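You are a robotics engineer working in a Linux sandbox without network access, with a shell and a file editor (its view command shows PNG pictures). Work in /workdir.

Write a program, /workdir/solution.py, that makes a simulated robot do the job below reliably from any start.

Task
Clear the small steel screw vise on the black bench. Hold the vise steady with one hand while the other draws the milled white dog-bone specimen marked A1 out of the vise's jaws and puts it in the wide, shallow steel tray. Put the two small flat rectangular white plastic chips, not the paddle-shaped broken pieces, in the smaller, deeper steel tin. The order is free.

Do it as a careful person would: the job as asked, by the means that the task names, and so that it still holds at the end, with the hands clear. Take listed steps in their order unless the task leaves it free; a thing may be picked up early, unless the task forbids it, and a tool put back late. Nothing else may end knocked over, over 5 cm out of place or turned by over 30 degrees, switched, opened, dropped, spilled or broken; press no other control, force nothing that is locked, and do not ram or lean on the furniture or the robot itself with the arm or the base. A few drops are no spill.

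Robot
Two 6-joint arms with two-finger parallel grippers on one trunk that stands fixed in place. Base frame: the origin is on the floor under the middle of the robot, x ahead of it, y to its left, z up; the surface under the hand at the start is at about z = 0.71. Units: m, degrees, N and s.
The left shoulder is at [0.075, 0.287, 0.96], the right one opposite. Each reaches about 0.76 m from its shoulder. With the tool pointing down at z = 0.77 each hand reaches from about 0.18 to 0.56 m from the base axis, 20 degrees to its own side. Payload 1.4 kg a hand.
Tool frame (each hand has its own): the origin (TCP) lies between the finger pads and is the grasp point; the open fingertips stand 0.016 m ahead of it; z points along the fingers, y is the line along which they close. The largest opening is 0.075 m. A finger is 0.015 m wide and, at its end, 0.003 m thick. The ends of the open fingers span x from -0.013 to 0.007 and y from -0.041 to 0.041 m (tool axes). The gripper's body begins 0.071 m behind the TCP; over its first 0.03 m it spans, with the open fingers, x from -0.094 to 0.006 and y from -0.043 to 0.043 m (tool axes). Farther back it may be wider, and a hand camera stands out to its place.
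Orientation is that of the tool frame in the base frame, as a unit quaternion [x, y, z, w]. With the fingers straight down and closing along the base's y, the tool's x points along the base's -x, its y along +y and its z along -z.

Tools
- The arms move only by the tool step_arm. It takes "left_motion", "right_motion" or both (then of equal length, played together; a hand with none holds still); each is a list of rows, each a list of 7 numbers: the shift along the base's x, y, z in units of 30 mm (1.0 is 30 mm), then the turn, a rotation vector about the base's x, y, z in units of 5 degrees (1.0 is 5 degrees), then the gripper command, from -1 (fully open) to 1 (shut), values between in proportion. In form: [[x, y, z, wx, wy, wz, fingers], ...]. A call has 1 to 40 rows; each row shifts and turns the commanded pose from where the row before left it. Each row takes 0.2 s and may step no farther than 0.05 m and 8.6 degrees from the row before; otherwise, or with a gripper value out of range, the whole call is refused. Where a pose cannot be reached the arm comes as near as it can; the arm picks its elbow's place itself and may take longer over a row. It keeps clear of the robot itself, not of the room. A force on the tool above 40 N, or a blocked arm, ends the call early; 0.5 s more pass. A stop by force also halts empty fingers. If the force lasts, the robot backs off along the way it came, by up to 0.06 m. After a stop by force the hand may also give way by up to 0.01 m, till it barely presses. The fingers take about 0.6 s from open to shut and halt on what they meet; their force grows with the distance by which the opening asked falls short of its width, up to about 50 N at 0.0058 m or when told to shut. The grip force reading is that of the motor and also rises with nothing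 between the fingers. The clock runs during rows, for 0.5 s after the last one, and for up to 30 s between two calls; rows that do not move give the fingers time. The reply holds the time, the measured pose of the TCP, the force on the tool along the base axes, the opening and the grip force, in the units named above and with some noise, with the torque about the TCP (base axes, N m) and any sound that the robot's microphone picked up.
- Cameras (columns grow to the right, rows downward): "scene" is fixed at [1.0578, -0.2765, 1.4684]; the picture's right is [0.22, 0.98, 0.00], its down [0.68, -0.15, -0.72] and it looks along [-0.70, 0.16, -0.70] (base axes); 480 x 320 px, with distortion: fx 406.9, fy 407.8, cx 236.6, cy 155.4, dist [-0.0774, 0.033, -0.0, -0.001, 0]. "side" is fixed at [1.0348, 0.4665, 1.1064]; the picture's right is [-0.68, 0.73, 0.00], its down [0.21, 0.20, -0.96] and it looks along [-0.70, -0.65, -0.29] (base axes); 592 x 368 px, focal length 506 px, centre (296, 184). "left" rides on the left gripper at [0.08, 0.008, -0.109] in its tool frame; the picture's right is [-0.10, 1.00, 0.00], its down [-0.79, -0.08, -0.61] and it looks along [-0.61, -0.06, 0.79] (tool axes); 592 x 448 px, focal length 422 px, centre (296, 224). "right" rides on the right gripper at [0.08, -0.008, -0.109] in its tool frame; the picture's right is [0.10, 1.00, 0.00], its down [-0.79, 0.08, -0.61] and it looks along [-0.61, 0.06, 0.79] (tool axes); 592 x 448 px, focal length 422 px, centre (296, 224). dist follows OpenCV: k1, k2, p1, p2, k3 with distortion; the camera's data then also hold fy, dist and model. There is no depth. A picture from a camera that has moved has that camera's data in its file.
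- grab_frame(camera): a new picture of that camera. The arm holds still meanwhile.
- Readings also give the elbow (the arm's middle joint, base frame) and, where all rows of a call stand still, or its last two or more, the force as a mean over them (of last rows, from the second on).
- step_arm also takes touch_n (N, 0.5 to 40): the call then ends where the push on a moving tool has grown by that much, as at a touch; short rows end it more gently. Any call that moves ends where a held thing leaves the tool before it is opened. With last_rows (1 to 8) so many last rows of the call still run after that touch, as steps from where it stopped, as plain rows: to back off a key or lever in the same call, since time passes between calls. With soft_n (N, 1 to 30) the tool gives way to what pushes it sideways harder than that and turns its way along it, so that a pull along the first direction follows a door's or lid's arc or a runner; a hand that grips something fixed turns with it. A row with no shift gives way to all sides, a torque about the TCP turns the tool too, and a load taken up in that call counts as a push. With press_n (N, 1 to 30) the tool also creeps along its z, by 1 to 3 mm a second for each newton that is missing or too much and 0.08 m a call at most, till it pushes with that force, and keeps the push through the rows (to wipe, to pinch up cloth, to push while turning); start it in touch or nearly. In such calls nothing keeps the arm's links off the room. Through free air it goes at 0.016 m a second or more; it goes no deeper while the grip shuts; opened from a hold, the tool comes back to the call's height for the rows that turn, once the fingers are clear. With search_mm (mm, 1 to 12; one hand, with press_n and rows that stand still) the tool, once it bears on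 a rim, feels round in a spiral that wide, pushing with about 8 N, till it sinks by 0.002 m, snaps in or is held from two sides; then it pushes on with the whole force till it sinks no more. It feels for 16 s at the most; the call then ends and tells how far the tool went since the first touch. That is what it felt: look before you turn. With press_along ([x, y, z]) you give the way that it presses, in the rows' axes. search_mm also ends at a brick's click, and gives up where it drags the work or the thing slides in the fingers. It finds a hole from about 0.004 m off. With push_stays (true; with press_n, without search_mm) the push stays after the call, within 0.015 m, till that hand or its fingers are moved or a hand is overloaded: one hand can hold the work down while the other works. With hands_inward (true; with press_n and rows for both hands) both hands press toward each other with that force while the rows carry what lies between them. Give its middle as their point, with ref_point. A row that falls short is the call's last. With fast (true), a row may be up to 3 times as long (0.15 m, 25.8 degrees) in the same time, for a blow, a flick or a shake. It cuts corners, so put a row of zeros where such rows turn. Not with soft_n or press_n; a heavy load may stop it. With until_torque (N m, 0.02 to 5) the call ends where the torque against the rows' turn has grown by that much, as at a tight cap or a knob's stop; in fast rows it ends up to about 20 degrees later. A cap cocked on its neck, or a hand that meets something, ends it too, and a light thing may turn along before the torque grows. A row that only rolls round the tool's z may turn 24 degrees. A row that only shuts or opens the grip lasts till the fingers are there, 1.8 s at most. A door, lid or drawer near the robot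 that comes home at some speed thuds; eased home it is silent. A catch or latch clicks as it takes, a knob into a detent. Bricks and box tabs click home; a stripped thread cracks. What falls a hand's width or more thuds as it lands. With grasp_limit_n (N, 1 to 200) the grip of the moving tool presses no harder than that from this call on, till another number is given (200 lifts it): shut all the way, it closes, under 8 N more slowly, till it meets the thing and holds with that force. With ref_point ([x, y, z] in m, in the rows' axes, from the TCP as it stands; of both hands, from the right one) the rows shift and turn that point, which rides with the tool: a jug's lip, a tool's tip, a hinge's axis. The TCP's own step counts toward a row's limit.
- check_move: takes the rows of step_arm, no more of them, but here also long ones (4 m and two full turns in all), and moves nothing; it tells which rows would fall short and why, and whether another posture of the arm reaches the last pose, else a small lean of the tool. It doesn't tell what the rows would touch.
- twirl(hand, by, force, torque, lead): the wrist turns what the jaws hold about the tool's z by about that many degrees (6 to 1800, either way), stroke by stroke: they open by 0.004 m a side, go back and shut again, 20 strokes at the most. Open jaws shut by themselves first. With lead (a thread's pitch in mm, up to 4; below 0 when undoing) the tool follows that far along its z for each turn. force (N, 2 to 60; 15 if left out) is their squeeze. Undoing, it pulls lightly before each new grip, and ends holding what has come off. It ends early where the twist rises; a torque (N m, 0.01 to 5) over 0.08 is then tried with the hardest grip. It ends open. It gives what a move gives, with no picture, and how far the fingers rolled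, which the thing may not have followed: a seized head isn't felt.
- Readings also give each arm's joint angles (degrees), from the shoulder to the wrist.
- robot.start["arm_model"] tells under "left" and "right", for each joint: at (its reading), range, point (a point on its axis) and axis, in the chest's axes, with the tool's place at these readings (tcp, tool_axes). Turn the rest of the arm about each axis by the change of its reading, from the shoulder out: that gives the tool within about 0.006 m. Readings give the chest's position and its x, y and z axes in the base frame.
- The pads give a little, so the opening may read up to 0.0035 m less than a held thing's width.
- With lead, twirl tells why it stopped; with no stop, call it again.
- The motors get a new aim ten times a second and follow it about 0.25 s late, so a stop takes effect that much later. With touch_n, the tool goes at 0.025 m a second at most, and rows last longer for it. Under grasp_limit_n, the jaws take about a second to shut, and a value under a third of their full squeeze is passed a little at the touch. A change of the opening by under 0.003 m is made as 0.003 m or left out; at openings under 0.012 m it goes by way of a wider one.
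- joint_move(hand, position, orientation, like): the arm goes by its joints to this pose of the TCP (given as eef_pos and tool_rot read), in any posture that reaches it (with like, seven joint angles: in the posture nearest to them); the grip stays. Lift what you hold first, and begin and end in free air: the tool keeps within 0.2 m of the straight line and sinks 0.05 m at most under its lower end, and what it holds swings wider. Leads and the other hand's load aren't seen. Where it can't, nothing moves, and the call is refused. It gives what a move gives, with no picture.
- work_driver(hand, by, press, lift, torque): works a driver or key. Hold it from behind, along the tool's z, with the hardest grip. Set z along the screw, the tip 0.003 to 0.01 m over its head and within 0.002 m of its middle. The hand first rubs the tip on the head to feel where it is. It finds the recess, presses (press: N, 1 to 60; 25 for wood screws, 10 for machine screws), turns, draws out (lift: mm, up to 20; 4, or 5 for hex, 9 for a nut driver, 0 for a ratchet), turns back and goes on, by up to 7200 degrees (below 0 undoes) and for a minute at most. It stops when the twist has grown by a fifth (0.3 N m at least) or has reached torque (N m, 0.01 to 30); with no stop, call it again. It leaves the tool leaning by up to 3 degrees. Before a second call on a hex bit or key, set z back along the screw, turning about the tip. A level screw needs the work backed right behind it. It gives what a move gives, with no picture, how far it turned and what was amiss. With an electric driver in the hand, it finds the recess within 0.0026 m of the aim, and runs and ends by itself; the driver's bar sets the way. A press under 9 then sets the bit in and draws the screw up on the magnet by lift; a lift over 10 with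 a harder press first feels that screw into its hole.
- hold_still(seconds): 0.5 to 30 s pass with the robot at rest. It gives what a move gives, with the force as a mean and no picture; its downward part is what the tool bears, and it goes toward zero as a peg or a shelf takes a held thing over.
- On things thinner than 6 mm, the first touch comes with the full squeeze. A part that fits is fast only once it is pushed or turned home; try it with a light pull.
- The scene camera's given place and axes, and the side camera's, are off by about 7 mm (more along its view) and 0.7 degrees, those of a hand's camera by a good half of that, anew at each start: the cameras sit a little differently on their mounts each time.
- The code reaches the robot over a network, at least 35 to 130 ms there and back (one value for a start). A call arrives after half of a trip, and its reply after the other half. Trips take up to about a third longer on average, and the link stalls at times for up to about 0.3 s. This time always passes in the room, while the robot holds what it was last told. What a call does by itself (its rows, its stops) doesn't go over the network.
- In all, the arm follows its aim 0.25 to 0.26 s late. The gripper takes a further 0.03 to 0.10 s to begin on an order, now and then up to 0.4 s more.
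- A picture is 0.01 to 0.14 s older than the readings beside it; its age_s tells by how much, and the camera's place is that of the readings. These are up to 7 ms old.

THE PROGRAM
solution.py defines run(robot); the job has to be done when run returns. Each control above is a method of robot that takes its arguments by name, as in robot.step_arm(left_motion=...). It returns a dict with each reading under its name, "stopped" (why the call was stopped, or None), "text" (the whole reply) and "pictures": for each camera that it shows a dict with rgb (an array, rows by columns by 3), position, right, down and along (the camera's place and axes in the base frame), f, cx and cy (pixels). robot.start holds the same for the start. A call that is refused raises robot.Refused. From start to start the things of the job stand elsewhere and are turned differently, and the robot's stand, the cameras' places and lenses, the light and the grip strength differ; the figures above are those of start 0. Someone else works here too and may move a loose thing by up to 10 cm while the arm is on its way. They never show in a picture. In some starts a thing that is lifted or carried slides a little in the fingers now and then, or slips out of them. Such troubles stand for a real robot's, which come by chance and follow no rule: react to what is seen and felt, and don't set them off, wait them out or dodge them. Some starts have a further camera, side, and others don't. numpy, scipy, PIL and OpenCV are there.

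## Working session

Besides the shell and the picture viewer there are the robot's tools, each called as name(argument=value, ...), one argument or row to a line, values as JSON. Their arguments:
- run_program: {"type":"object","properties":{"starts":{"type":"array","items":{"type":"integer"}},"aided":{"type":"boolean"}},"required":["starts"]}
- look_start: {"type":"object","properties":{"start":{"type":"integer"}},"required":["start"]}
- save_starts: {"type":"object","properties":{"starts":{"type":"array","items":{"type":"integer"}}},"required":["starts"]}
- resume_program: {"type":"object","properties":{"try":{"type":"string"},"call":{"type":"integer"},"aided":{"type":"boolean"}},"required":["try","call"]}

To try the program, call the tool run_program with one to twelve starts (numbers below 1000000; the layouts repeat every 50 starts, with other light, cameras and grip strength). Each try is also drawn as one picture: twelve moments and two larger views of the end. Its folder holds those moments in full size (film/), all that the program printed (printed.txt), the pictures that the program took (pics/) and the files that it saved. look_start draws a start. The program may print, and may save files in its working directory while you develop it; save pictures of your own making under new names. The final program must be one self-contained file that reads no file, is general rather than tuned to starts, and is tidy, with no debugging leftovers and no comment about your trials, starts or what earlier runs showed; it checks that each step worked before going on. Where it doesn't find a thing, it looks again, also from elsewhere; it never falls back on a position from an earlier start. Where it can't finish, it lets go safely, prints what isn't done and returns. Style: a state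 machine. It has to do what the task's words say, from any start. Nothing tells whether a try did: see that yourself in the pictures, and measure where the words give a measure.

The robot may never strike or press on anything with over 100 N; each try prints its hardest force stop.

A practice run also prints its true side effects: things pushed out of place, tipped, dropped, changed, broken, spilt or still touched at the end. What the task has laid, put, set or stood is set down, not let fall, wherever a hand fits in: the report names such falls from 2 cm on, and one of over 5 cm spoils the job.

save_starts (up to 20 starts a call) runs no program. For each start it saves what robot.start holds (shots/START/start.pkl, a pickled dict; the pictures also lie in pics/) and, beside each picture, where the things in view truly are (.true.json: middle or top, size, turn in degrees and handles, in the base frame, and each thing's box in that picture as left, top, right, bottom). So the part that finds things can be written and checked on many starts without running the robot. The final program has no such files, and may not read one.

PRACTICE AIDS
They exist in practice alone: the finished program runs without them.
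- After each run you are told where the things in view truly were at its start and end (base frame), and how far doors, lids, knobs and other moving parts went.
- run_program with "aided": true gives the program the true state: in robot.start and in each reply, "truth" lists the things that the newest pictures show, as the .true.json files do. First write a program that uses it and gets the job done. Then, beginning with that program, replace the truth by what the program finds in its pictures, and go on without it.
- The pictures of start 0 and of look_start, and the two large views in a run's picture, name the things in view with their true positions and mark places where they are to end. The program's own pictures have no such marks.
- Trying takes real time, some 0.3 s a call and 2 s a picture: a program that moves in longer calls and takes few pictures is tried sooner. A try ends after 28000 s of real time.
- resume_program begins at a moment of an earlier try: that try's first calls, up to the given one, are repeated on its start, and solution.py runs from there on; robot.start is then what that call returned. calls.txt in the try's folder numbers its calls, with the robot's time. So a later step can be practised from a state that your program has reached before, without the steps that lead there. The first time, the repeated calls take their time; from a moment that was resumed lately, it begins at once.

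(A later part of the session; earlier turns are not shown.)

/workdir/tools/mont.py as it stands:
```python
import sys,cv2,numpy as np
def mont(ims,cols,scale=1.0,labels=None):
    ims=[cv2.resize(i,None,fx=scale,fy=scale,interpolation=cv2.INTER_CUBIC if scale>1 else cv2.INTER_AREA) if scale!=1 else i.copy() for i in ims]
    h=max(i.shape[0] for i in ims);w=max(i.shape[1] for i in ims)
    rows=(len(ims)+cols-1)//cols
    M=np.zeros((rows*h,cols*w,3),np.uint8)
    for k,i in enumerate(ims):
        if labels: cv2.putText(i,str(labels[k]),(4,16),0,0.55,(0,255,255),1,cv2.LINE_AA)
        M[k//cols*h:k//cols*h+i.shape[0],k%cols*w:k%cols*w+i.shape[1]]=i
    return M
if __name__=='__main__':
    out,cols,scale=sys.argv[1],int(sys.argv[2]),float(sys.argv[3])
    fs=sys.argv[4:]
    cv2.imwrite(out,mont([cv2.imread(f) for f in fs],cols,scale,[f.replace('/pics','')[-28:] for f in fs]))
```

```bash
cd /workdir && cat src/g_job.py
```

```text
# ------------------------------------------------------------------------------------ the job

CONTAINER = {"specimen": "tray", "chip": "tin"}
USUAL_HAND = {"specimen": "right", "tray": "right", "chip": "left", "tin": "left", "vise": "left"}
GENTLE_GRIP, FIRM_GRIP = 20, 200
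MOST_TRIES, MOST_SETBACKS = 8, 24
AWKWARD = 10.0
STANCES = np.array([(0, -5, 0), (60, 20, 15), (-60, 20, -15)]) * DEG      # yaw, tilt, lean
SEARCH_PLACES = np.array([(x, y, 0) for x in (0.4, 0.52, 0.64) for y in np.linspace(-0.36, 0.36, 7)])

# A thing in the fingers: its corners and which way is up in the tool's frame, its width between
# the pads, and the hand's pose when it was gripped.
Load = namedtuple("Load", "points up width origin")


def as_load(thing, pose, width):
    """A thing as it sits in the hand once the fingers have squared and centred it."""
    signs = np.array(list(np.ndindex(2, 2, 2))) * 2 - 1
    corners = to_base(thing.pose, thing.shape.box_middle + thing.shape.box_half * signs)
    axes = np.vstack([thing.pose.R.T, -thing.pose.R.T]) @ pose.R
    square = turn(np.cross(axes[axes[:, 1].argmax()], [0, 1, 0]))
    points = ((corners - pose.p) @ pose.R - [0, 0, 0.01]) @ square.T + [0, 0, 0.01]
    return Load(points - points.mean(0) * [0, 1, 0], square @ pose.R[2], width, pose)


def place_of(load, pose):
    """The place (x, y, yaw) on the bench under a load."""
    corners = to_base(pose, load.points)
    length = corners[4] - corners[0]
    return np.r_[corners.mean(0)[:2], np.arctan2(length[1], length[0])]


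class Job:
    """The state machine. Each state is a method that returns the next one."""

    def __init__(self, robot):
        cameras = list(robot.start["pictures"])
        self.fixed_cameras = sorted(camera for camera in cameras if camera not in HANDS)
        self.world = World(cameras)
        self.arms = Arms(robot, self.world)
        self.planner = Planner(self.world)
        self.left_to_do = Counter(specimen=1, chip=2)
        self.tries = Counter()
        self.kind = self.name = self.hand = self.plan = self.holder = self.load = self.view = None
        self.surveyed = set()
        self.vise_home = self.vise_goal = None
        self.drawn = False
        self.put_at = []

    def run(self):
        state, setbacks = self.calibrate, 0
        while state and setbacks < MOST_SETBACKS + 4:
            try:
                state = state()
            except (Setback, np.linalg.LinAlgError) as trouble:
                print(f"Setback: {trouble}.")
                setbacks += 1
                if setbacks >= MOST_SETBACKS:
                    self.tries.update(dict.fromkeys(USUAL_HAND, MOST_TRIES))
                state = self.recover
        for kind, count in self.left_to_do.items():
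            if count:
                print(f"Not done: {count} {kind} still to be put in the {CONTAINER[kind]}.")
        if not self.vise_at_home():
            print("Not done: the vise was not seen in its place at the end.")

    # Looking

    def picture(self, hand):
        """Takes a picture with a hand's camera; gives the names of the things that it shows."""
        kinds = {"tray", "tin", "vise", "chip"}
        if self.left_to_do["specimen"] and not (self.load and self.kind == "specimen"):
            kinds.add("specimen")
        self.view = self.arms.view(hand)
        seen = self.world.observe(self.view, kinds)
        if "vise" in seen and (self.vise_home is None or not self.hand and self.vise_at_home()):
            self.vise_home = self.world.filter["vise"]
        return seen

    def vise_at_home(self):
        if "vise" not in self.world.shapes:
            return False
        error = self.world.filter["vise"] - self.vise_home
        return np.linalg.norm(error[:2]) < 0.036 and abs(wrap(error[2])) < 24 * DEG

    def look(self, hand, name, stance, place=None):
        """Takes a picture of a known thing, or of a place where one of that kind may be."""
        if OTHER[hand] != self.holder:
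            self.arms.park(OTHER[hand])
        thing = self.world.thing(name) if place is None else Thing(SHAPES[name][0], on_bench(place))
        view = self.planner.viewpoint(hand, thing, name, stance, self.arms.spheres(OTHER[hand]), self.load)
        if view.cost >= UNFIT:
            return set()
        if not self.load:
            self.arms.rise(hand)
            self.arms.asked[hand] = WIDEST
        self.arms.travel(hand, view.pose)
        return self.picture(hand)

    def places_to_look(self, kind):
        """Where a thing was last seen and what the fixed cameras suggest, from every stance; then
        the rest of the bench, ever farther from there."""
        last = self.world.last_seen.get(kind)
        if last is not None:
            yield from ((last, stance) for stance in STANCES)
        for camera in self.fixed_cameras if kind not in CONTAINER else []:
            for place in self.world.leads(self.arms.view(camera), kind):
                yield from ((place, stance) for stance in STANCES[:2])
        if last is None:
            last = np.array([0.5, 0.15 * SIDE[USUAL_HAND[kind]], 0])
        order = np.argsort(np.linalg.norm((SEARCH_PLACES - last)[:, :2], axis=1))
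        for places in np.split(SEARCH_PLACES[order], [9]):
            yield from ((place, stance) for stance in STANCES for place in places)

    def find(self, kind, hand):
        """Searches until a hand's camera has seen a thing of that kind."""
        if self.world.known(kind):
            return
        for place, stance in self.places_to_look(kind):
            alone = self.holder or self.load
            self.look(hand if alone or place[1] * SIDE[hand] > -0.12 else OTHER[hand], kind, stance, place)
            if self.world.known(kind):
                return
        self.tries[self.kind] += MOST_TRIES // 2
        self.surveyed.discard(hand)
        raise Setback(f"no {kind} was found")

    def stances(self, hand):
        """The stances, the one nearest to the hand's first."""
        roll = self.arms.joints(hand)[5] * SIDE[hand]
        return sorted(STANCES, key=lambda stance: abs(stance[0] - roll))

    def confirm(self, hand, name):
        """Whether a hand's camera sees a thing from one of the stances."""
        return any(name in self.world.shapes and name in self.look(hand, name, stance)
                   for stance in self.stances(hand))

    def survey(self, hand):
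        """Looks at the same things from all stances, which tells the errors of the arm's joints."""
        self.world.filter.loosen(hand + " joints", 0.3 * JOINT_SIGMA)
        for attempt in range(3):
            if attempt:
                self.world.doubt(hand)
            misses = 0
            for name in ["vise"] + [box for box in CONTAINER.values() if USUAL_HAND[box] == hand]:
                for stance in np.roll(STANCES, attempt, 0):
                    self.find(name, hand)
                    if name not in self.look(hand, name, stance):
                        self.world.forget(name)
                        misses += 1
            if misses < 3:
                break
        self.surveyed.add(hand)

    def approach(self, hand, name, plan, goal):
        """Hovers over a goal, looks, and plans again with plan(goal) till the goal stays put."""
        confirmed = False
        for _ in range(5):
            last, goal = goal, plan(goal)
            if goal.cost >= UNFIT:
                raise Setback(f"the {hand} hand has no way to the {kind_of(name)}")
            hover = shifted(goal.pose, (HOVER + 0.03 * bool(self.load)) * UP)
            if not self.load:
                self.arms.asked[hand] = goal.opening
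            if not alike(self.arms.pose(hand), hover, 0.025):
                self.arms.travel(hand, hover)
            self.arms.slide(hand, hover, rest=2)
            if confirmed and alike(last.pose, goal.pose, 0.02):
                return goal
            confirmed = name in self.picture(hand) or self.confirm(hand, name)
            if not confirmed:
                self.world.forget(name)
            if not self.load and not self.holder:
                self.find("vise", hand)
        raise Setback(f"the {kind_of(name)} does not stay put")

    # Gripping

    def lower(self, hand, pose, touch=False):
        if not self.arms.descend(hand, pose, touch):
            self.surveyed.discard(hand)
            raise Setback(f"the {hand} hand did not get down to its place")

    def close_on(self, hand, name, width, tolerance):
        self.arms.fingers(hand, 0.0, grasp_limit_n=GENTLE_GRIP)
        if not self.arms.grips_something(hand) or abs(self.arms.opening(hand) - width + 0.0007) > tolerance:
            self.surveyed.discard(hand)
            raise Setback(f"the {hand} hand's fingers did not close on the {kind_of(name)}")

    def release(self, hand):
        """Opens a hand just enough to let go, and lifts it."""
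        if self.arms.grips_something(hand):
            self.arms.fingers(hand, min(self.arms.opening(hand) + 0.013, WIDEST))
        if hand == self.hand:
            self.load = None
        self.arms.rise(hand)
        if hand == self.holder:
            self.holder = None

    def check_load(self):
        if not self.arms.grips_something(self.hand):
            raise Setback(f"the {self.kind} is no longer in the fingers")

    def set_down(self, pose):
        """Lowers the load to a pose; gives its place."""
        self.check_load()
        self.lower(self.hand, pose)
        self.check_load()
        return place_of(self.load, self.arms.pose(self.hand))

    def free_the_holder(self):
        """Takes the hand on the vise away, with the working hand out of its way."""
        if self.holder:
            holder = self.holder
            self.arms.rise(self.hand)
            pose = self.arms.pose(self.hand)
            if separation(self.arms.spheres(holder), self.arms.spheres(self.hand), 0.15) < 0.05:
                self.arms.slide(self.hand, shifted(pose, [-0.03, 0.15 * SIDE[self.hand], 0]))
            self.release(holder)
            self.arms.park(holder)

    def pick_slider(self, place):
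        """Picks the hand that can best slide the vise to a place; gives the state that does it."""
        plans = {hand: self.planner.grip(hand, "vise", to=place) for hand in HANDS}
        self.hand = min(HANDS, key=lambda hand: plans[hand].cost)
        self.plan, self.vise_goal = plans[self.hand], place
        return self.slide_vise

    # States

    def calibrate(self):
        """Checks the hands' cameras against the fingers, and finds where the bench begins."""
        for hand in HANDS:
            for yaw in (0, 25, 50):
                swing = turn(yaw * DEG * SIDE[hand] * UP)
                self.arms.travel(hand, Pose(PARKED[hand].p - [yaw / 1000, 0, 0], swing @ PARKED[hand].R))
                if self.world.calibrate(self.arms.view(hand)):
                    break
        self.world.note_front(self.arms.view("scene"))
        return self.choose

    def choose(self):
        """Picks what to do next; what has given trouble waits for the rest."""
        kinds = [kind for kind in CONTAINER if self.left_to_do[kind] and self.tries[kind] < MOST_TRIES]
        if not kinds:
            return self.check_vise if self.hand and self.tries["vise"] < 4 else self.finish
        self.kind = min(kinds, key=lambda kind: self.tries[kind] // 3)
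        self.tries[self.kind] += 1
        return self.locate

    def locate(self):
        """Finds the thing, its container and the vise."""
        for hand in HANDS:
            if hand not in self.surveyed:
                self.survey(hand)
        hand = USUAL_HAND[self.kind]
        self.find(CONTAINER[self.kind], hand)
        self.find("vise", hand)
        self.planner.crowded_from = self.vise_home[0] + 0.1
        self.world.last_seen.setdefault("specimen", self.vise_home + 0.08 * heading(self.vise_home[2]))
        self.find(self.kind, hand)
        return self.assign

    def assign(self):
        """Picks the hand and the means: a grip if possible; else a chip is first dragged into the
        open, or the vise is slid out of the way."""
        usual, names = USUAL_HAND[self.kind], self.world.known(self.kind)
        means = {self.take: 0, self.drag: 4} if self.kind == "chip" else {
            self.take if self.drawn else self.hold_vise: 0}
        least, choice = np.inf, None
        for hand, (state, extra), name in product((usual, OTHER[usual]), means.items(), names):
            extra += 10 * (hand != usual) + 2 * self.tries[state, hand]
            if extra >= least:
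                continue
            if state == self.hold_vise:
                plan = self.planner.hold(OTHER[hand])
            else:
                plan = (self.planner.drag if state == self.drag else self.planner.grip)(hand, name)
            if plan.cost < UNFIT and plan.cost + extra < least:
                least, choice = plan.cost + extra, (state, hand, name, plan)
        if not choice or choice[0] == self.drag and least > AWKWARD:
            for name in names:
                if self.world.gap(self.world.thing("vise"), name) < 0.09:
                    return self.pick_slider(self.planner.room_for(name))
        if not choice:
            for name in names:
                self.world.forget(name)
            raise Setback(f"neither hand can get at the {self.kind}")
        state, self.hand, self.name, self.plan = choice
        self.tries[state, self.hand] += 1
        return state

    def drag(self):
        """Presses a fingertip on a chip that cannot be gripped and pulls it into the open."""
        hand, name = self.hand, self.name
        self.arms.park(OTHER[hand])
        drag = self.approach(hand, name, lambda near: self.planner.drag(hand, name, near), self.plan)
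        self.lower(hand, drag.pose, touch=True)
        self.world.last_seen[self.kind] = self.world.filter[name] + drag.pull
        self.world.forget(name)
        self.arms.slide(hand, shifted(self.arms.pose(hand), drag.pull), 0.15)
        return self.let_go

    def hold_vise(self):
        """The other hand takes hold of the vise's body, leaving room for the one that draws."""
        holder = OTHER[self.hand]
        self.arms.park(self.hand)
        hold = self.approach(holder, "vise", lambda near: self.planner.hold(holder, near), self.plan)
        self.lower(holder, hold.pose)
        self.close_on(holder, "vise", hold.width, 0.005)
        self.holder = holder
        self.plan = self.planner.grips(self.hand, "specimen", hold.sample[None, 8:]).first()
        return self.take

    def take(self):
        """Grips the chosen thing and draws it up and clear."""
        hand, name = self.hand, self.name
        if not self.holder:
            self.arms.park(OTHER[hand])
        others = self.arms.spheres(OTHER[hand])
        grip = self.approach(hand, name, lambda near: self.planner.grip(hand, name, others, near), self.plan)
        thing = self.world.thing(name)
        self.world.last_seen[self.kind] = self.world.filter[name]
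        self.world.forget(name)
        self.lower(hand, grip.pose, touch=not thing.shape.upright)
        self.close_on(hand, name, grip.width, 0.0015)
        if thing.shape is CHIP:
            self.arms.fingers(hand, 0.0, grasp_limit_n=FIRM_GRIP)
        self.load = as_load(thing, self.arms.pose(hand), grip.width)
        self.tries["put"] = 0
        self.arms.rise(hand)
        self.check_load()
        self.drawn |= self.kind == "specimen"
        return self.put

    def put(self):
        """Sets the held thing down inside its container."""
        hand, box = self.hand, CONTAINER[self.kind]

        def plan(near):
            return self.planner.setdown(hand, box, self.load, self.arms.spheres(OTHER[hand]), self.put_at, near)

        self.find(box, hand)
        goal = plan(None)
        if hand != USUAL_HAND[self.kind] or goal.cost > 5:
            self.free_the_holder()
            goal = plan(None)
            if goal.cost >= UNFIT:
                return self.hand_over
        self.put_at.append(self.set_down(self.approach(hand, box, plan, goal).pose))
        self.left_to_do[self.kind] -= 1
        self.tries = Counter({kind: self.tries[kind] for kind in CONTAINER if kind != self.kind})
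        self.world.last_seen.pop(self.kind)
        self.release(hand)
        return self.inspect

    def inspect(self):
        """Looks for the thing in its container. Where it does not show against the bright steel,
        it counts as put there unless it has turned up on the bench."""
        kind, place = self.kind, self.put_at[-1]
        for stance in self.stances(self.hand):
            if self.look(self.hand, kind, stance, place) and self.world.shows(self.view, kind, place):
                return self.let_go
        for fit in self.world.discover(self.view, kind)[self.left_to_do[kind]:]:
            if 0.05 < np.linalg.norm((fit.place - place)[:2]) < 0.2:
                self.left_to_do[kind] += 1
                raise Setback(f"the {kind} lies beside the {CONTAINER[kind]}")
        print(f"The {kind} was set down in the {CONTAINER[kind]}, but no picture shows it there.")
        return self.let_go

    def hand_over(self):
        """Sets the held thing down on bare bench, for the hand that can reach its container."""
        hand = self.hand
        self.look(hand, "tin", STANCES[0], self.world.middle())
        goal = self.planner.setdown(hand, None, self.load, self.arms.spheres(OTHER[hand]), [])
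        if goal.cost >= UNFIT:
            raise Setback(f"there is no room to hand the {self.kind} over")
        self.arms.travel(hand, shifted(goal.pose, HOVER * UP))
        self.world.last_seen[self.kind] = self.set_down(goal.pose)
        return self.let_go

    def put_back(self):
        """Returns the held thing to where it was taken from."""
        self.arms.travel(self.hand, shifted(self.load.origin, HOVER * UP))
        self.arms.descend(self.hand, self.load.origin)
        return self.let_go

    def check_vise(self):
        """Looks whether the vise is in its place; if not, it is slid back."""
        hand = USUAL_HAND["vise"]
        self.tries["vise"] += 1
        if not self.confirm(hand, "vise"):
            self.world.forget("vise")
            self.find("vise", hand)
        return self.finish if self.vise_at_home() else self.pick_slider(self.vise_home)

    def slide_vise(self):
        """Grips the vise and slides it over the bench to the place chosen for it."""
        hand, place = self.hand, self.vise_goal
        self.arms.park(OTHER[hand])
        grip = self.approach(hand, "vise", lambda near: self.planner.grip(hand, "vise", near=near, to=place),
                             self.plan)
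        self.lower(hand, grip.pose)
        self.close_on(hand, "vise", grip.width, 0.005)
        self.arms.fingers(hand, 0.0, grasp_limit_n=FIRM_GRIP)
        goal = carried(self.arms.pose(hand), self.world.thing("vise").pose, on_bench(place))
        self.world.forget("vise")
        self.world.last_seen["vise"] = place
        self.arms.haul(hand, goal)
        return self.let_go

    def let_go(self):
        """Frees both hands and lifts them, the working hand first."""
        if self.hand:
            self.release(self.hand)
        self.free_the_holder()
        for hand in HANDS:
            self.release(hand)
        return self.choose

    def recover(self):
        """After a setback, what is still held is set down; anything else begins anew."""
        if self.load and self.arms.grips_something(self.hand):
            self.tries["put"] += 1
            if self.tries["put"] < 6:
                return self.put if self.tries["put"] < 3 else self.put_back
        elif self.load:
            way = (self.load.origin, self.arms.pose(self.hand))
            self.world.last_seen[self.kind] = np.mean([place_of(self.load, pose) for pose in way], 0)
        return self.let_go

    def finish(self):
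        for hand in HANDS:
            self.arms.park(hand)


def run(robot):
    Job(robot).run()
```

```bash
cd /workdir && cat src/a_model.py src/b_shapes.py src/c_see.py
```

```text
"""Clears the screw vise: the specimen goes into the tray, the two chips into the tin.

The things are found by fitting their outlines to the camera pictures. The same fits feed a
Kalman filter that learns how far each arm truly is from its readings. Grips are chosen by
sampling hand poses against an arm model, and a state machine carries them out and checks them.
Lengths are in metres and angles in radians unless a name or comment says otherwise.
"""
from collections import Counter, namedtuple
from copy import copy
from itertools import product

import cv2
import numpy as np
from scipy.spatial.transform import Rotation

BENCH = 0.71
UP = np.array([0.0, 0.0, 1.0])
HANDS = ("left", "right")
SIDE = {"left": 1, "right": -1}
OTHER = {"left": "right", "right": "left"}
DEG = np.pi / 180

Pose = namedtuple("Pose", "p R")


class Setback(Exception):
    """A step did not work out and has to be tried anew."""


def unit(v):
    return v / np.maximum(np.linalg.norm(v, axis=-1, keepdims=True), 1e-9)


def dot(a, b):
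    return (a * b).sum(-1)


def turn(vector):
    """Rotation matrix (or matrices) of a rotation vector."""
    return Rotation.from_rotvec(vector).as_matrix()


def turn_between(start, end):
    """Rotation vector that takes one orientation to another."""
    return Rotation.from_matrix(end @ np.swapaxes(start, -1, -2)).as_rotvec()


def heading(angle):
    return np.stack([np.cos(angle), np.sin(angle), 0 * angle], -1)


def wrap(angle, period=2 * np.pi):
    return (angle + period / 2) % period - period / 2


def shifted(pose, shift):
    return Pose(pose.p + shift, pose.R)


def pick(poses, index):
    return Pose(poses.p[index], poses.R[index])


def to_base(pose, points):
    """Points given in the frame of a pose (or of many poses), in the base frame."""
    return points @ np.swapaxes(pose.R, -1, -2) + pose.p[..., None, :]


def seen_from(frame, pose):
    """A pose given in the frame of another."""
    back = np.swapaxes(frame.R, -1, -2)
    return Pose((back @ (pose.p - frame.p)[..., None])[..., 0], back @ pose.R)


def carried(pose, start, end):
    """Where a pose goes when it rides with a frame from start to end."""
    inner = seen_from(start, pose)
    return Pose(end.p + inner.p @ end.R.T, end.R @ inner.R)


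# ---------------------------------------------------------------------------------- the robot

UPPER_ARM, FOREARM, WRIST_LINK = 0.264, np.hypot(0.245, 0.06), 0.074
FOREARM_BEND = np.arctan2(0.06, 0.245)
SHOULDER_OFFSET = 0.02
WRIST_TO_TCP = np.array([0.044, 0.0, 0.1663])
JOINT_LOW = np.array([-140, -80, 14, -85, 6, -113]) * DEG
JOINT_HIGH = np.array([165, 112, 168, 85, 174, 113]) * DEG
FINGERTIP = 0.016
WIDEST = 0.075
CAMERA_PLACE = {hand: np.array([0.08, 0.008 * side, -0.109]) for hand, side in SIDE.items()}
CAMERA_AIM = unit(np.array([-0.385, 0.0, 0.923]))

# Spheres (x, y, z, radius in the tool frame) that cover one shut finger, and the rest of a hand.
FINGER = np.array([(x, r, z, r) for z, r, row in (
    (0.014, 0.002, (0.004, -0.004)), (0.007, 0.003, (0.003, -0.004, -0.011)),
    (-0.002, 0.0045, (0.002, -0.009, -0.019)), (-0.014, 0.0065, (0.0, -0.015, -0.029)),
    (-0.028, 0.009, (-0.002, -0.022, -0.042)), (-0.046, 0.012, (-0.005, -0.03, -0.052)),
    (-0.054, 0.012, (-0.08,))) for x in row])
PALM = np.array([(x, y, -0.068, 0.014) for x in (-0.008, -0.032, -0.056, -0.08)
                 for y in (-0.029, 0.0, 0.029)])
HOUSING = np.array([(-0.082, 0, -0.095, 0.017), (0.087, 0, -0.118, 0.021)]
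                   + [(-0.044, 0, z, 0.031) for z in (-0.095, -0.12, -0.145, -0.17, -0.19)]
                   + [(x, 0, -0.118, 0.007) for x in (0.0, 0.02, 0.04, 0.06)])
FINGERS = np.vstack([FINGER, FINGER * [1, -1, 1, 1]])
FINGER_COUNT = len(FINGERS)
ABOVE_PADS = np.flatnonzero(FINGERS[:, 2] < -0.01)


def shoulder(hand):
    return np.array([0.06, 0.3 * SIDE[hand], 0.96])


def forward(hand, q):
    """Tool pose at joint angles q, with the elbow, the two wrist points and the wrist's axis."""
    side = SIDE[hand]
    swing, lift, bend, pitch, yaw, roll = np.moveaxis(q, -1, 0)[..., None]
    out = heading(-side * swing[..., 0])
    across = np.cross(UP, out)

    def in_plane(angle):
        return out * np.sin(angle) + UP * np.cos(angle)

    elbow = shoulder(hand) + SHOULDER_OFFSET * out + UPPER_ARM * in_plane(lift)
    first = elbow + FOREARM * in_plane(lift + bend - FOREARM_BEND)
    link = in_plane(lift + bend + pitch)
    second = first + WRIST_LINK * link
    axis = np.cross(link, across)
    z = link * np.sin(yaw) - side * across * np.cos(yaw)
    y = np.cross(axis, z) * np.cos(roll) - side * axis * np.sin(roll)
    R = np.stack([np.cross(y, z), y, z], -1)
    return Pose(second + R @ WRIST_TO_TCP, R), (elbow, first, second, axis)


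def inverse(hand, pose):
    """Joint angles for a tool pose, and how much reach is to spare (below 0: not reachable)."""
    side = SIDE[hand]
    wrist = pose.p - pose.R @ WRIST_TO_TCP - shoulder(hand)
    swing = np.arctan2(wrist[..., 1], wrist[..., 0])
    out = heading(swing)
    across = np.cross(UP, out)
    x, y, z = np.moveaxis(pose.R, -1, 0)
    link = unit(z - across * dot(z, across)[..., None])
    axis = np.cross(link, across)
    first = wrist - SHOULDER_OFFSET * out - WRIST_LINK * link
    span = np.linalg.norm(first, axis=-1)

    def corner(a, b, opposite):
        return np.arccos(np.clip((a * a + b * b - opposite ** 2) / (2 * a * b), -1, 1))

    lift = np.arctan2(dot(first, out), first[..., 2]) - corner(UPPER_ARM, span, FOREARM)
    bend = np.pi - corner(UPPER_ARM, FOREARM, span) + FOREARM_BEND
    pitch = wrap(np.arctan2(dot(link, out), link[..., 2]) - lift - bend)
    yaw = np.pi / 2 + side * np.arcsin(np.clip(dot(z, across), -1, 1))
    roll = -side * np.arctan2(dot(y, axis), -dot(x, axis))
    q = np.stack([-side * swing, lift, bend, pitch, yaw, roll], -1)
    slack = np.minimum(q - JOINT_LOW, JOINT_HIGH - q)[..., [0, 1, 3, 4, 5]].min(-1)
    return q, np.minimum(UPPER_ARM + FOREARM - span, 0.2 * slack)


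def finger_centres(pose, opening):
    spread = np.sign(FINGERS[:, 1:2]) * [0, 0.5, 0] * np.asarray(opening)[..., None, None]
    return to_base(pose, FINGERS[:, :3] + spread)


def arm_spheres(hand, pose, opening):
    """Centres and radii of the spheres that cover fingers, hand and forearm, in that order."""
    body = np.vstack([PALM, HOUSING])
    elbow, first, second, axis = forward(hand, inverse(hand, pose)[0])[1]
    links = [second + 0.062 * axis, 0.6 * first + 0.4 * second + 0.05 * axis]
    links += [first + (elbow - first) * share for share in np.linspace(0, 1, 6)]
    centres = [finger_centres(pose, opening), to_base(pose, body[:, :3]), np.stack(links, -2)]
    return np.concatenate(centres, -2), np.r_[FINGERS[:, 3], body[:, 3], 0.036, 0.035, [0.043] * 6]


def tool_turn(yaw, tilt, lean):
    """Fingers down and closing along y, turned by yaw, with the closing line raised by lean and
    the fingers swung about it by tilt, away from the hand's camera."""
    angles = np.stack([yaw, lean, -tilt], -1)
    return Rotation.from_euler("ZXY", angles).as_matrix() @ np.diag([-1.0, 1.0, -1.0])


# --------------------------------------------------------------------------------- the things
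# Shapes are written in millimetres, in the thing's own frame, with the origin on the bench.

def rectangle(x0, x1, y0, y1, z):
    return np.array([(x0, y0, z), (x1, y0, z), (x1, y1, z), (x0, y1, z)], float)


def rounded(length, width, radius, z, middle=(0, 0)):
    corners = []
    for quarter, (sx, sy) in enumerate([(1, 1), (-1, 1), (-1, -1), (1, -1)]):
        centre = [middle[0] + sx * (length / 2 - radius), middle[1] + sy * (width / 2 - radius), z]
        corners += list(centre + radius * heading(np.pi / 2 * (quarter + np.linspace(0, 1, 5))))
    return np.array(corners)


def sides(corners, leave_out=()):
    """The sides of a level, anticlockwise outline as (start, end, outward)."""
    return [(a, b, unit(np.cross(b - a, UP)))
            for i, (a, b) in enumerate(zip(corners, np.roll(corners, -1, 0)))
            if i not in leave_out and np.linalg.norm(b - a) > 1]


class Shape:
    """Samples along the outline of a thing's bright faces, and boxes that cover its body."""

    def __init__(self, outline, boxes, spacing, period=np.pi, upright=False, margins=0):
        samples = []
        for number, (start, end, outward) in enumerate(outline):
            count = max(1, round(np.linalg.norm(end - start) / spacing))
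            for share in 0.5 + 0.9 * ((np.arange(count) + 0.5) / count - 0.5):
                samples.append([*(start + share * (end - start)) / 1000, *unit(end - start),
                                *outward, number])
        self.points, self.along, self.outward, side = np.split(np.array(samples), [3, 6, 9], 1)
        self.side = side[:, 0].astype(int)
        bounds = np.array(boxes, float).reshape(-1, 3, 2) / 1000
        self.box_middle, self.box_half = bounds.mean(2), np.diff(bounds)[..., 0] / 2
        self.radius = np.linalg.norm(self.points[:, :2], axis=1).max()
        self.period, self.upright, self.margins = period, upright, np.array(margins) / 1000


def container(length, width, radius, height, spacing):
    x, y = length / 2, width / 2
    walls = [(-x, x, y - 7, y), (-x, x, -y, 7 - y), (x - 7, x, -y, y), (-x, 7 - x, -y, y)]
    return Shape(sides(rounded(length, width, radius, height)),
                 [(*wall, 0, height) for wall in walls], spacing)


def dog_bone(middle_height=None):
    """The specimen lying flat or, with the height of its middle given, standing on edge."""
    half = [(10, 2.2), (14.5, 3.1), (19, 5.6), (22.5, 10), (50, 10)]
    half = [(-x, y) for x, y in half[::-1]] + half
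    corners = np.array([(x, -y, 0) for x, y in half] + [(-x, y, 0) for x, y in half], float)
    if middle_height is None:
        return Shape(sides(corners + 3 * UP), [(-50, 50, -10, 10, 0, 3)], 3.5)
    outline = []
    for start, end, (x, y, _) in sides(corners):
        # Seen from +y, the upper outline is that of the far face and the lower that of the near.
        ends = [np.array([a, -np.sign(y), middle_height + b]) for a, b, _ in (start, end)]
        outline.append((*ends, np.array([x, -y, y])))
    return Shape(outline, [(-50, 50, -1, 1, middle_height - 10, middle_height + 10)], 3.5,
                 upright=True)


VISE = Shape(
    sides(rectangle(-8.8, 37, -53.8, 54.7, 14.7))                    # base plate
    + sides(rectangle(-6.7, 8.6, -16.8, 22.7, 42.7), [1])            # block
    + sides(rectangle(9, 36.9, -8.6, 1.5, 42.7), [3])                # fixed jaw
    + sides(rectangle(9, 36.9, 5.6, 24.7, 42.7), [3])                # moving jaw
    + sides(rectangle(7.2, 36.9, 46.2, 54.8, 44.7))                  # screw bracket
    + sides(rounded(24.8, 24.8, 12.4, 43.6, (21.2, -30))),           # post
    [(-8.8, 37, -54, 54.7, 0, 14.7), (-6.7, 9, -17, 23, 14, 42.7), (9, 37, -9, 24.7, 14, 42.7),
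     (7.2, 37, 46.2, 54.8, 14, 44.7), (-37, -7, -10.5, 15.5, 17, 43), (10, 32.5, -41, -19, 14, 43.6),
     (18, 26, 24, 64, 26, 34), (16, 28, 64, 72, 24, 36), (11, 33, 72, 88, 19, 41)],
    4, period=2 * np.pi, margins=[0] * 8 + [3])                      # a touch would turn the knob
TRAY = container(200, 129, 12.7, 35, 6)
TIN = container(119.5, 89.5, 10.7, 50, 4.5)
CHIP = Shape(sides(rectangle(-15, 15, -9, 9, 4)), [(-15, 15, -9, 9, 0, 4)], 3)
CHIP_FACE = np.array([(x, y, 4) for x in range(-12, 13, 2) for y in range(-6, 7, 2)]) / 1000
STANDING, CLAMPED, LYING = dog_bone(10.8), dog_bone(30), dog_bone()
SHAPES = {"tin": [TIN], "tray": [TRAY], "vise": [VISE], "specimen": [STANDING, LYING, CLAMPED],
          "chip": [CHIP]}


def on_bench(place):
    """The pose of a thing whose place is (x, y, yaw)."""
    return Pose(place[..., :3] * [1, 1, 0] + BENCH * UP, turn(place[..., 2:3] * UP))


class Thing(namedtuple("Thing", "shape pose")):
    def local(self, points):
        return (points - self.pose.p) @ self.pose.R

    def distance(self, points):
        """Signed distance of points from the thing's body and its margins."""
        gap = np.abs(self.local(points)[..., None, :] - self.shape.box_middle) - self.shape.box_half
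        gap = np.linalg.norm(np.maximum(gap, 0), axis=-1) + np.minimum(gap.max(-1), 0)
        return (gap - self.shape.margins).min(-1)

    def hides(self, points, eye):
        """Which points the thing hides from an eye (or from each of many)."""
        start = self.local(points)[:, None] - self.shape.box_middle
        way = unit(self.local(eye)[..., None, :] - self.local(points))[..., None, :] + 1e-9
        a, b = (self.shape.box_half - start) / way, (-self.shape.box_half - start) / way
        enter, leave = np.minimum(a, b).max(-1), np.maximum(a, b).min(-1)
        return (leave > np.maximum(enter + 0.001, 0.006)).any(-1)


# ------------------------------------------------------------------------------------- seeing

WORK_AREA = np.array([[0.26, -0.60], [0.88, 0.56]])
GRID_STEP = 0.006
GRID = np.stack(np.broadcast_arrays(np.arange(*WORK_AREA[:, 0], GRID_STEP)[:, None],
                                    np.arange(*WORK_AREA[:, 1], GRID_STEP), BENCH), -1)
CELL = 0.0015
DIRECTIONS = 24


class View:
    """One picture, with the camera's given pose and the arms' readings at the time."""

    def __init__(self, name, picture, joints, openings):
        self.name, self.joints, self.openings = name, joints, openings
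        self.given = Pose(np.array(picture["position"], float), np.array(
            [picture["right"], picture["down"], picture["along"]], float).T)
        self.f = picture["f"]
        self.K = np.array([[self.f, 0, picture["cx"]],
                           [0, picture.get("fy") or self.f, picture["cy"]], [0, 0, 1.0]])
        gray = np.asarray(picture["rgb"], np.float32).mean(2)
        self.gray = cv2.GaussianBlur(gray, (0, 0), 0.6)
        if picture.get("dist") is not None:
            lens = cv2.initUndistortRectifyMap(self.K, np.array(picture["dist"], float), None,
                                               self.K, gray.shape[::-1], cv2.CV_32FC1)
            self.gray = cv2.remap(self.gray, *lens, cv2.INTER_LINEAR, borderMode=cv2.BORDER_REPLICATE)
        self.free = np.zeros(gray.shape, np.uint8)
        self.free[2:-2, 2:-2] = 1

    def negative(self):
        view = copy(self)
        view.gray = 255 - self.gray
        return view

    def project(self, camera, points):
        rays = (points - camera.p[..., None, :]) @ camera.R @ self.K.T
        return rays[..., :2] / np.maximum(rays[..., 2:], 1e-3)

    def cover(self, camera, centres, radii):
        """Marks what lies behind a convex cluster of spheres as hidden."""
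        depth = (centres - camera.p) @ camera.R[:, 2]
        ahead = depth > radii + 0.01
        if ahead.any():
            ring = heading(np.arange(10) * np.pi / 5) @ camera.R.T
            rim = centres[ahead, None] + (radii[ahead, None, None] + 0.0015) * ring
            pixels = np.clip(self.project(camera, rim.reshape(-1, 3)), -5000, 5000)
            cv2.fillConvexPoly(self.free, cv2.convexHull(pixels.astype(np.int32)), 0)

    def shows(self, pixels):
        limit = np.array(self.free.shape[::-1]) - 1
        column, row = np.clip(np.round(pixels), 0, limit).astype(int).T
        return self.free[row, column] > 0

    def brightness(self, pixels):
        return cv2.remap(self.gray, pixels[None].astype(np.float32), None, cv2.INTER_LINEAR,
                         borderMode=cv2.BORDER_REPLICATE)[0]

    def outline(self, camera, points, along, outward):
        """Pixels of outline samples, and the outline's outward normals in the picture."""
        pixels = self.project(camera, points)
        normals = unit(self.project(camera, points + 1e-3 * along) - pixels)[:, ::-1] * [1, -1]
        away = dot(self.project(camera, points + 1e-3 * outward) - pixels, normals)
        return pixels, normals * np.where(away < 0, -1, 1)[:, None]

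    def edges(self, pixels, normals, reach):
        """Offset (px) of the nearest clear fall in brightness along each normal, and if there is one."""
        steps = np.arange(-reach - 1, reach + 1.01, 0.5)
        profile = 0
        for aside in (-1, 0, 1):
            at = (pixels + aside * normals[:, ::-1] * [1, -1])[:, None] + steps[:, None] * normals[:, None]
            profile = profile + cv2.remap(self.gray, at.astype(np.float32), None, cv2.INTER_LINEAR,
                                          borderMode=cv2.BORDER_REPLICATE) / 3
        fall = profile[:, :-2] - profile[:, 2:]
        before, here, after = fall[:, :-2], fall[:, 1:-1], fall[:, 2:]
        contrast = here / (profile[:, 2:-2] + 60) * (here >= before) * (here >= after)
        steps = steps[2:-2]
        best = (np.minimum(contrast, 0.15) * np.exp(-0.7 * (steps / reach) ** 2)).argmax(1)
        a, b, c, strength = (v[np.arange(len(best)), best] for v in (before, here, after, contrast))
        fine = np.clip(0.5 * (a - c) / np.minimum(a - 2 * b + c, -1e-3), -0.5, 0.5)
        return steps[best] + 0.5 * fine, strength > 0.04

    def edge_maps(self, camera, height, corner, size, slack):
        """For each direction, how strongly brightness falls that way on a level plane, cell by cell."""
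        to_picture = self.K @ camera.R.T @ np.c_[[CELL, 0, 0], [0, CELL, 0],
                                                 np.r_[corner, BENCH + height] - camera.p]
        flags = cv2.INTER_LINEAR | cv2.WARP_INVERSE_MAP
        plane = cv2.warpPerspective(self.gray, to_picture, size, flags=flags)
        free = cv2.warpPerspective(cv2.erode(self.free, np.ones((5, 5))), to_picture, size, flags=flags)
        coarse = max(1.0, 1.2 * (camera.p[2] - BENCH) / self.f / CELL)
        gx, gy = (cv2.Sobel(plane, cv2.CV_32F, *order) / -8 for order in ((1, 0), (0, 1)))
        fall = np.hypot(gx, gy) + 1e-3
        weight = np.clip(coarse * fall / (plane + 60) / 0.08 - 0.25, 0, 1) * free
        gx, gy = gx / fall, gy / fall
        spread = np.ones((2 * slack + 1,) * 2, np.uint8)
        return [cv2.dilate((np.clip(8 * (gx * x + gy * y) - 6.9, 0, 1) * weight * 100).astype(np.uint8), spread)
                for x, y, _ in heading(np.arange(DIRECTIONS) * 2 * np.pi / DIRECTIONS).tolist()]

    def search(self, camera, shape, count):
        """The places (x, y, yaw) where the picture is most like a shape's level edges."""
        rows, columns = np.nonzero(self.free[::16, ::16])
        rays = np.c_[16 * columns, 16 * rows, np.ones(len(rows))] @ np.linalg.inv(self.K).T @ camera.R.T
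        rays = rays[unit(rays)[:, 2] < -0.25]
        ground = (camera.p + rays * (BENCH - camera.p[2]) / rays[:, 2:])[:, :2]
        low = np.maximum(ground.min(0, initial=9), WORK_AREA[0])
        nx, ny = ((np.minimum(ground.max(0, initial=-9), WORK_AREA[1]) - low) / CELL).astype(int)
        if min(nx, ny) < 10:
            return []
        level = np.flatnonzero(np.abs(shape.along[:, 2]) < 0.1)
        level = level[::len(level) // 70 + 1]
        points = shape.points[level]
        facing = np.arctan2(shape.outward[level, 1], shape.outward[level, 0])
        pad, slack = int(shape.radius / CELL) + 2, 1 if shape.radius < 0.06 else 2
        heights = np.round(points[:, 2] / 0.005).astype(int)
        maps = {h: self.edge_maps(camera, points[heights == h, 2].mean(), low - pad * CELL,
                                  (int(nx + 2 * pad), int(ny + 2 * pad)), slack) for h in set(heights)}
        period = 2 * np.pi if shape.upright else shape.period
        step = min(2.5 * slack * CELL / shape.radius, 10 * DEG)
        best, best_yaw = np.zeros((ny, nx), np.uint16), np.zeros((ny, nx))
        for yaw in np.linspace(0, period, round(period / step), endpoint=False):
            cells = np.round(points @ turn(yaw * UP).T / CELL).astype(int) + pad
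            ways = np.round((facing + yaw) * DIRECTIONS / 2 / np.pi).astype(int) % DIRECTIONS
            total = np.zeros((ny, nx), np.uint16)
            for (i, j, _), h, way in zip(cells, heights, ways):
                total += maps[h][way][j:j + ny, i:i + nx]
            best_yaw[total > best] = yaw
            np.maximum(best, total, out=best)
        score = cv2.GaussianBlur(best.astype(np.float32), (0, 0), 0.7) / 100 / len(level)
        places = []
        while len(places) < count and score.max() > 0.25:
            j, i = np.unravel_index(score.argmax(), score.shape)
            places.append(np.r_[low + CELL * np.array([i, j]), best_yaw[j, i]])
            cv2.circle(score, (int(i), int(j)), 6, 0, -1)
        return places


class Filter:
    """A Gaussian estimate over named groups of unknowns."""

    def __init__(self):
        self.names, self.mean, self.cov = np.zeros(0, object), np.zeros(0), np.zeros((0, 0))

    def index(self, *names):
        return np.concatenate([np.flatnonzero(self.names == name) for name in names])

    def __getitem__(self, name):
        return self.mean[self.index(name)]

    def drop(self, name):
        keep = self.names != name
        self.names, self.mean, self.cov = self.names[keep], self.mean[keep], self.cov[np.ix_(keep, keep)]

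    def reset(self, name, sigma, mean=0.0):
        self.drop(name)
        self.names = np.r_[self.names, np.array([name] * len(sigma), object)]
        self.mean = np.r_[self.mean, mean + np.zeros(len(sigma))]
        self.cov = np.pad(self.cov, (0, len(sigma)))
        self.loosen(name, sigma)

    def loosen(self, name, sigma):
        i = self.index(name)
        self.cov[i, i] += np.square(sigma)

    def accept(self, index, mean, cov):
        """Takes over a new estimate of some unknowns; the others follow by their correlation."""
        old = self.cov[np.ix_(index, index)]
        gain = np.linalg.solve(old, self.cov[index]).T
        self.mean = self.mean + gain @ (mean - self.mean[index])
        self.cov = self.cov + gain @ (cov - old) @ gain.T

    def replace(self, name, by, period, noise):
        """Puts a new sighting in the place of the old one; if the two agree, they are merged."""
        old, new = self.index(name), self.index(by)
        if len(old):
            H = np.eye(len(self.mean))[new] - np.eye(len(self.mean))[old]
            gap = H @ self.mean
            gap[2] = wrap(gap[2], period)
            self.mean[new[2]] = self.mean[old[2]] + gap[2]
            spread = H @ self.cov @ H.T + np.diag(np.square(noise))
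            if gap @ np.linalg.solve(spread, gap) < 20:
                gain = np.linalg.solve(spread, H @ self.cov).T
                self.mean, self.cov = self.mean - gain @ gap, self.cov - gain @ spread @ gain.T
        self.drop(name)
        self.names[self.names == by] = name
```

```bash
cd /workdir && cat tools/chipeval2.py; cat tools/dev.py; ls runs | tail -8; cat tools/sum.py
```

```text
# chip discovery over logged pictures: hits, misses, false positives
from dev import *
import os
cv2.setNumThreads(1)
tot=Counter();rows=[]
for d in sorted(sum([glob.glob('/workdir/runs/'+p) for p in sys.argv[1:]],[])):
    if not os.path.exists(d+'/log.pkl'):continue
    LOG=pickle.load(open(d+'/log.pkl','rb'));d=d.split('/')[-1]
    for i,L in enumerate(LOG):
        if len(L)<6 or L[1] not in HANDS or not L[3]:continue
        if d=='015_start21' and i>60:break
        w=World(['left','right']);f=w.filter;f.names,f.mean,f.cov,sh,wanted=L[5];w.shapes={n:globals()[k] for n,k in sh.items()}
        TP=tplaces(L[3]);v=mkview(L);w.begin(v)
        for n in list(w.shapes):
            if kind_of(n) in CONTAINER or (n=='tray' and w.filter[n][0]>.7):w.forget(n)
        for n in ('tray','vise','tin'):
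            if not(n in w.shapes and w.follow(v,n)):
                for fit in w.discover(v,n)[:1]:w.keep(v,n,fit)
        T=[p for k,p in TP if k=='chip'];tin=[p for k,p in TP if k=='tin']
        w.close_search=True;off=w.filter['vise']-dict(TP)['vise'] if 'vise' in w.shapes and 'vise' in dict(TP) else 0;off=off if np.abs(off).max()<.04 or np.abs(off[:2]).max()<.04 else 0*off;T=[p+off for p in T];tin=[p+off for p in tin];F=w.discover(v,'chip');hit=set()
        for fit in F:
            e=[np.hypot(*(fit.place-p)[:2]) for p in T]+[9]
            if min(e)>.025:print('FALSE',d,i,fit.place,'%.2f'%fit.score);tot['false']+=1
            else:
                if np.argmin(e) not in hit:tot['hit']+=1;rows.append(1e3*fit.mean[-1]*np.linalg.norm(w.camera(v).p-on_bench(fit.place).p)/v.f)
                hit.add(np.argmin(e))
        for j,p in enumerate(T):
            if j in hit or any(np.hypot(*(p-t)[:2])<.06 for t in tin):continue
            th=Thing(CHIP,on_bench(p));s=w.camera(v).p-th.pose.p
            if w.visible(v,th,'')[1].mean()>.75 and unit(s)[2]>STEEP and np.linalg.norm(s)<.42:tot['miss']+=1
print(tot,'bloom',np.percentile(rows,[0,5,50,95,100]))
import sys,pickle,glob,time;sys.path.insert(0,'/workdir/tools')
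exec(''.join(open(f).read() for f in sorted(glob.glob('/workdir/src/[a-y]_*.py'))))
from mont import mont
np.set_printoptions(precision=3,suppress=True,linewidth=220)
def mkview(L):
    r,c,p=L[:3]
    J={h:inverse(h,Pose(np.array(r[h+'_eef_pos']),Rotation.from_quat(r[h+'_tool_rot']).as_matrix()))[0] for h in HANDS}
    v=View(c,p,J,{h:r[h+'_grip_width'] for h in HANDS});v.rgb=p['rgb'];return v
KIND={'lower grip':'vise','steel sample tray':'tray','scrap tin':'tin','plastic offcut':'chip','dog-bone specimen':'specimen'}
def tplaces(T):
    out=[]
    for t in T or []:
        k=KIND.get(t['name'])
        if not k:continue
        c=np.array(t['centre'][:2]);y=t['yaw']*DEG
        if k=='vise':y+=np.pi/2
        if k=='specimen':
            o=[u for u in T if u['name']=='specimen half']
            if o:d=np.array(o[0]['centre'][:2])-c;y=np.arctan2(d[1],d[0]);c=c+d/2
            else:y=y+np.pi/2 if t['tilt']>45 else y+np.pi;c=c+.025*heading(np.array(y))[:2]
        out.append((k,np.r_[c,y]))
    return out
def canvas(v):
    im=cv2.cvtColor(np.clip(v.gray,0,255).astype(np.uint8),cv2.COLOR_GRAY2BGR);im[v.free==0,0]=110;return im
def drawfit(im,w,v,f,label=''):
    cam=w.camera(v,f.mean);th=Thing(f.shape,on_bench(f.mean[-4:-1]));o,_=w.visible(v,th,'')
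    U=v.project(cam,to_base(th.pose,o[0]))
    for u,s,m in zip(U,f.shown,f.matched):
        if s:cv2.circle(im,(int(u[0]*8),int(u[1]*8)),9,(0,220,0) if m else (0,0,255),-1,cv2.LINE_AA,3)
    if label:cv2.putText(im,label,tuple(int(a) for a in U.mean(0)),0,.45,(0,255,255),1,cv2.LINE_AA)
def restore(d,i):
    """World before picture i of run dir d, its view, wanted set, log entry"""
    L=pickle.load(open(f'/workdir/runs/{d}/log.pkl','rb'))[i];w=World(['left','right']);f=w.filter
    f.names,f.mean,f.cov,sh,wanted=L[5];w.shapes={n:globals()[k] for n,k in sh.items()};w.chip_count=50;w.anchored=set(HANDS)
    return w,mkview(L),wanted,L
039_start224
040_start175
040_start203
040_start205
040_start255
041_start205
041_start255
041_start305
import sys,re,glob
full='-p' in sys.argv
for pat in [a for a in sys.argv[1:] if a[0]!='-']:
  for d in sorted(glob.glob(f'/workdir/runs/{pat}')):
    L=open(d+'/dev.txt').read().split('\n');out=[];last='';pics=0
    for i,l in enumerate(L):
        s=l.strip()
        if s.startswith('STATE'):
            t=s.split()
            if t[1] in('hold_vise','take','put','put_back','hand_over','drag','finish','check_vise','slide_vise'):out.append('\n  '*(t[1]!='put')+f'{t[1]} {t[2][:4]}{t[-2][0]}{t[-1]}')
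        elif s.startswith('SETBACK'):out.append('!!'+s[8:].replace('a move was stopped: ','').replace('; the commanded pose is now the measured one','')[:110]+'!!')
        elif s.startswith('CAL') and 'False' in s:out.append('CALFAIL')
        elif s.startswith('PIC'):
            t=s.split();pics+=1
            if full:out.append('\n      '+re.sub(r' -\w+( \d+)?','',re.sub(r'\[.*?\]','',s)).replace(') ',')|') if 0 else '\n      '+re.sub(r' -[a-z]+L?( \d+)?','',re.sub(r'\[.*?\]','',s)))
            else:out.append('p'+t[1]+t[3][0].upper()+''.join((m[0] if m!='tin' else 'n')+(k if k and int(k)>3 else '') for m,k in re.findall(r' (tray|tin|vise|specimen|chip)(?:L|C| \d+)?\[[^\]]*\](?:i(\d+))?',s)))
        elif s.startswith('PLAN'):last=s
        elif s.startswith('#') and ' n3 d[0. 0. 0.]' in s and re.search(r' g(\d+)',s) and int(re.search(r' g(\d+)',s).group(1))>8:
            if not out[-1].startswith('('):
                a=[float(x) for x in re.findall(r'-?[\d.]+',last[last.index('('):])[:3]];b=[float(x) for x in re.findall(r'-?[\d.]+',s[s.index('('):])[:3]]
                out.append(last[last.index('('):last.rindex(' ')]+' d(%.0f %.0f %.0f)'%tuple(y-x for x,y in zip(a,b))+s[s.index(')')+1:s.index(' F[')])
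        elif 'Traceback' in s:out.append('\n'.join(L[i:]));break
    print(d.split('/')[-1],' '.join(out))
```

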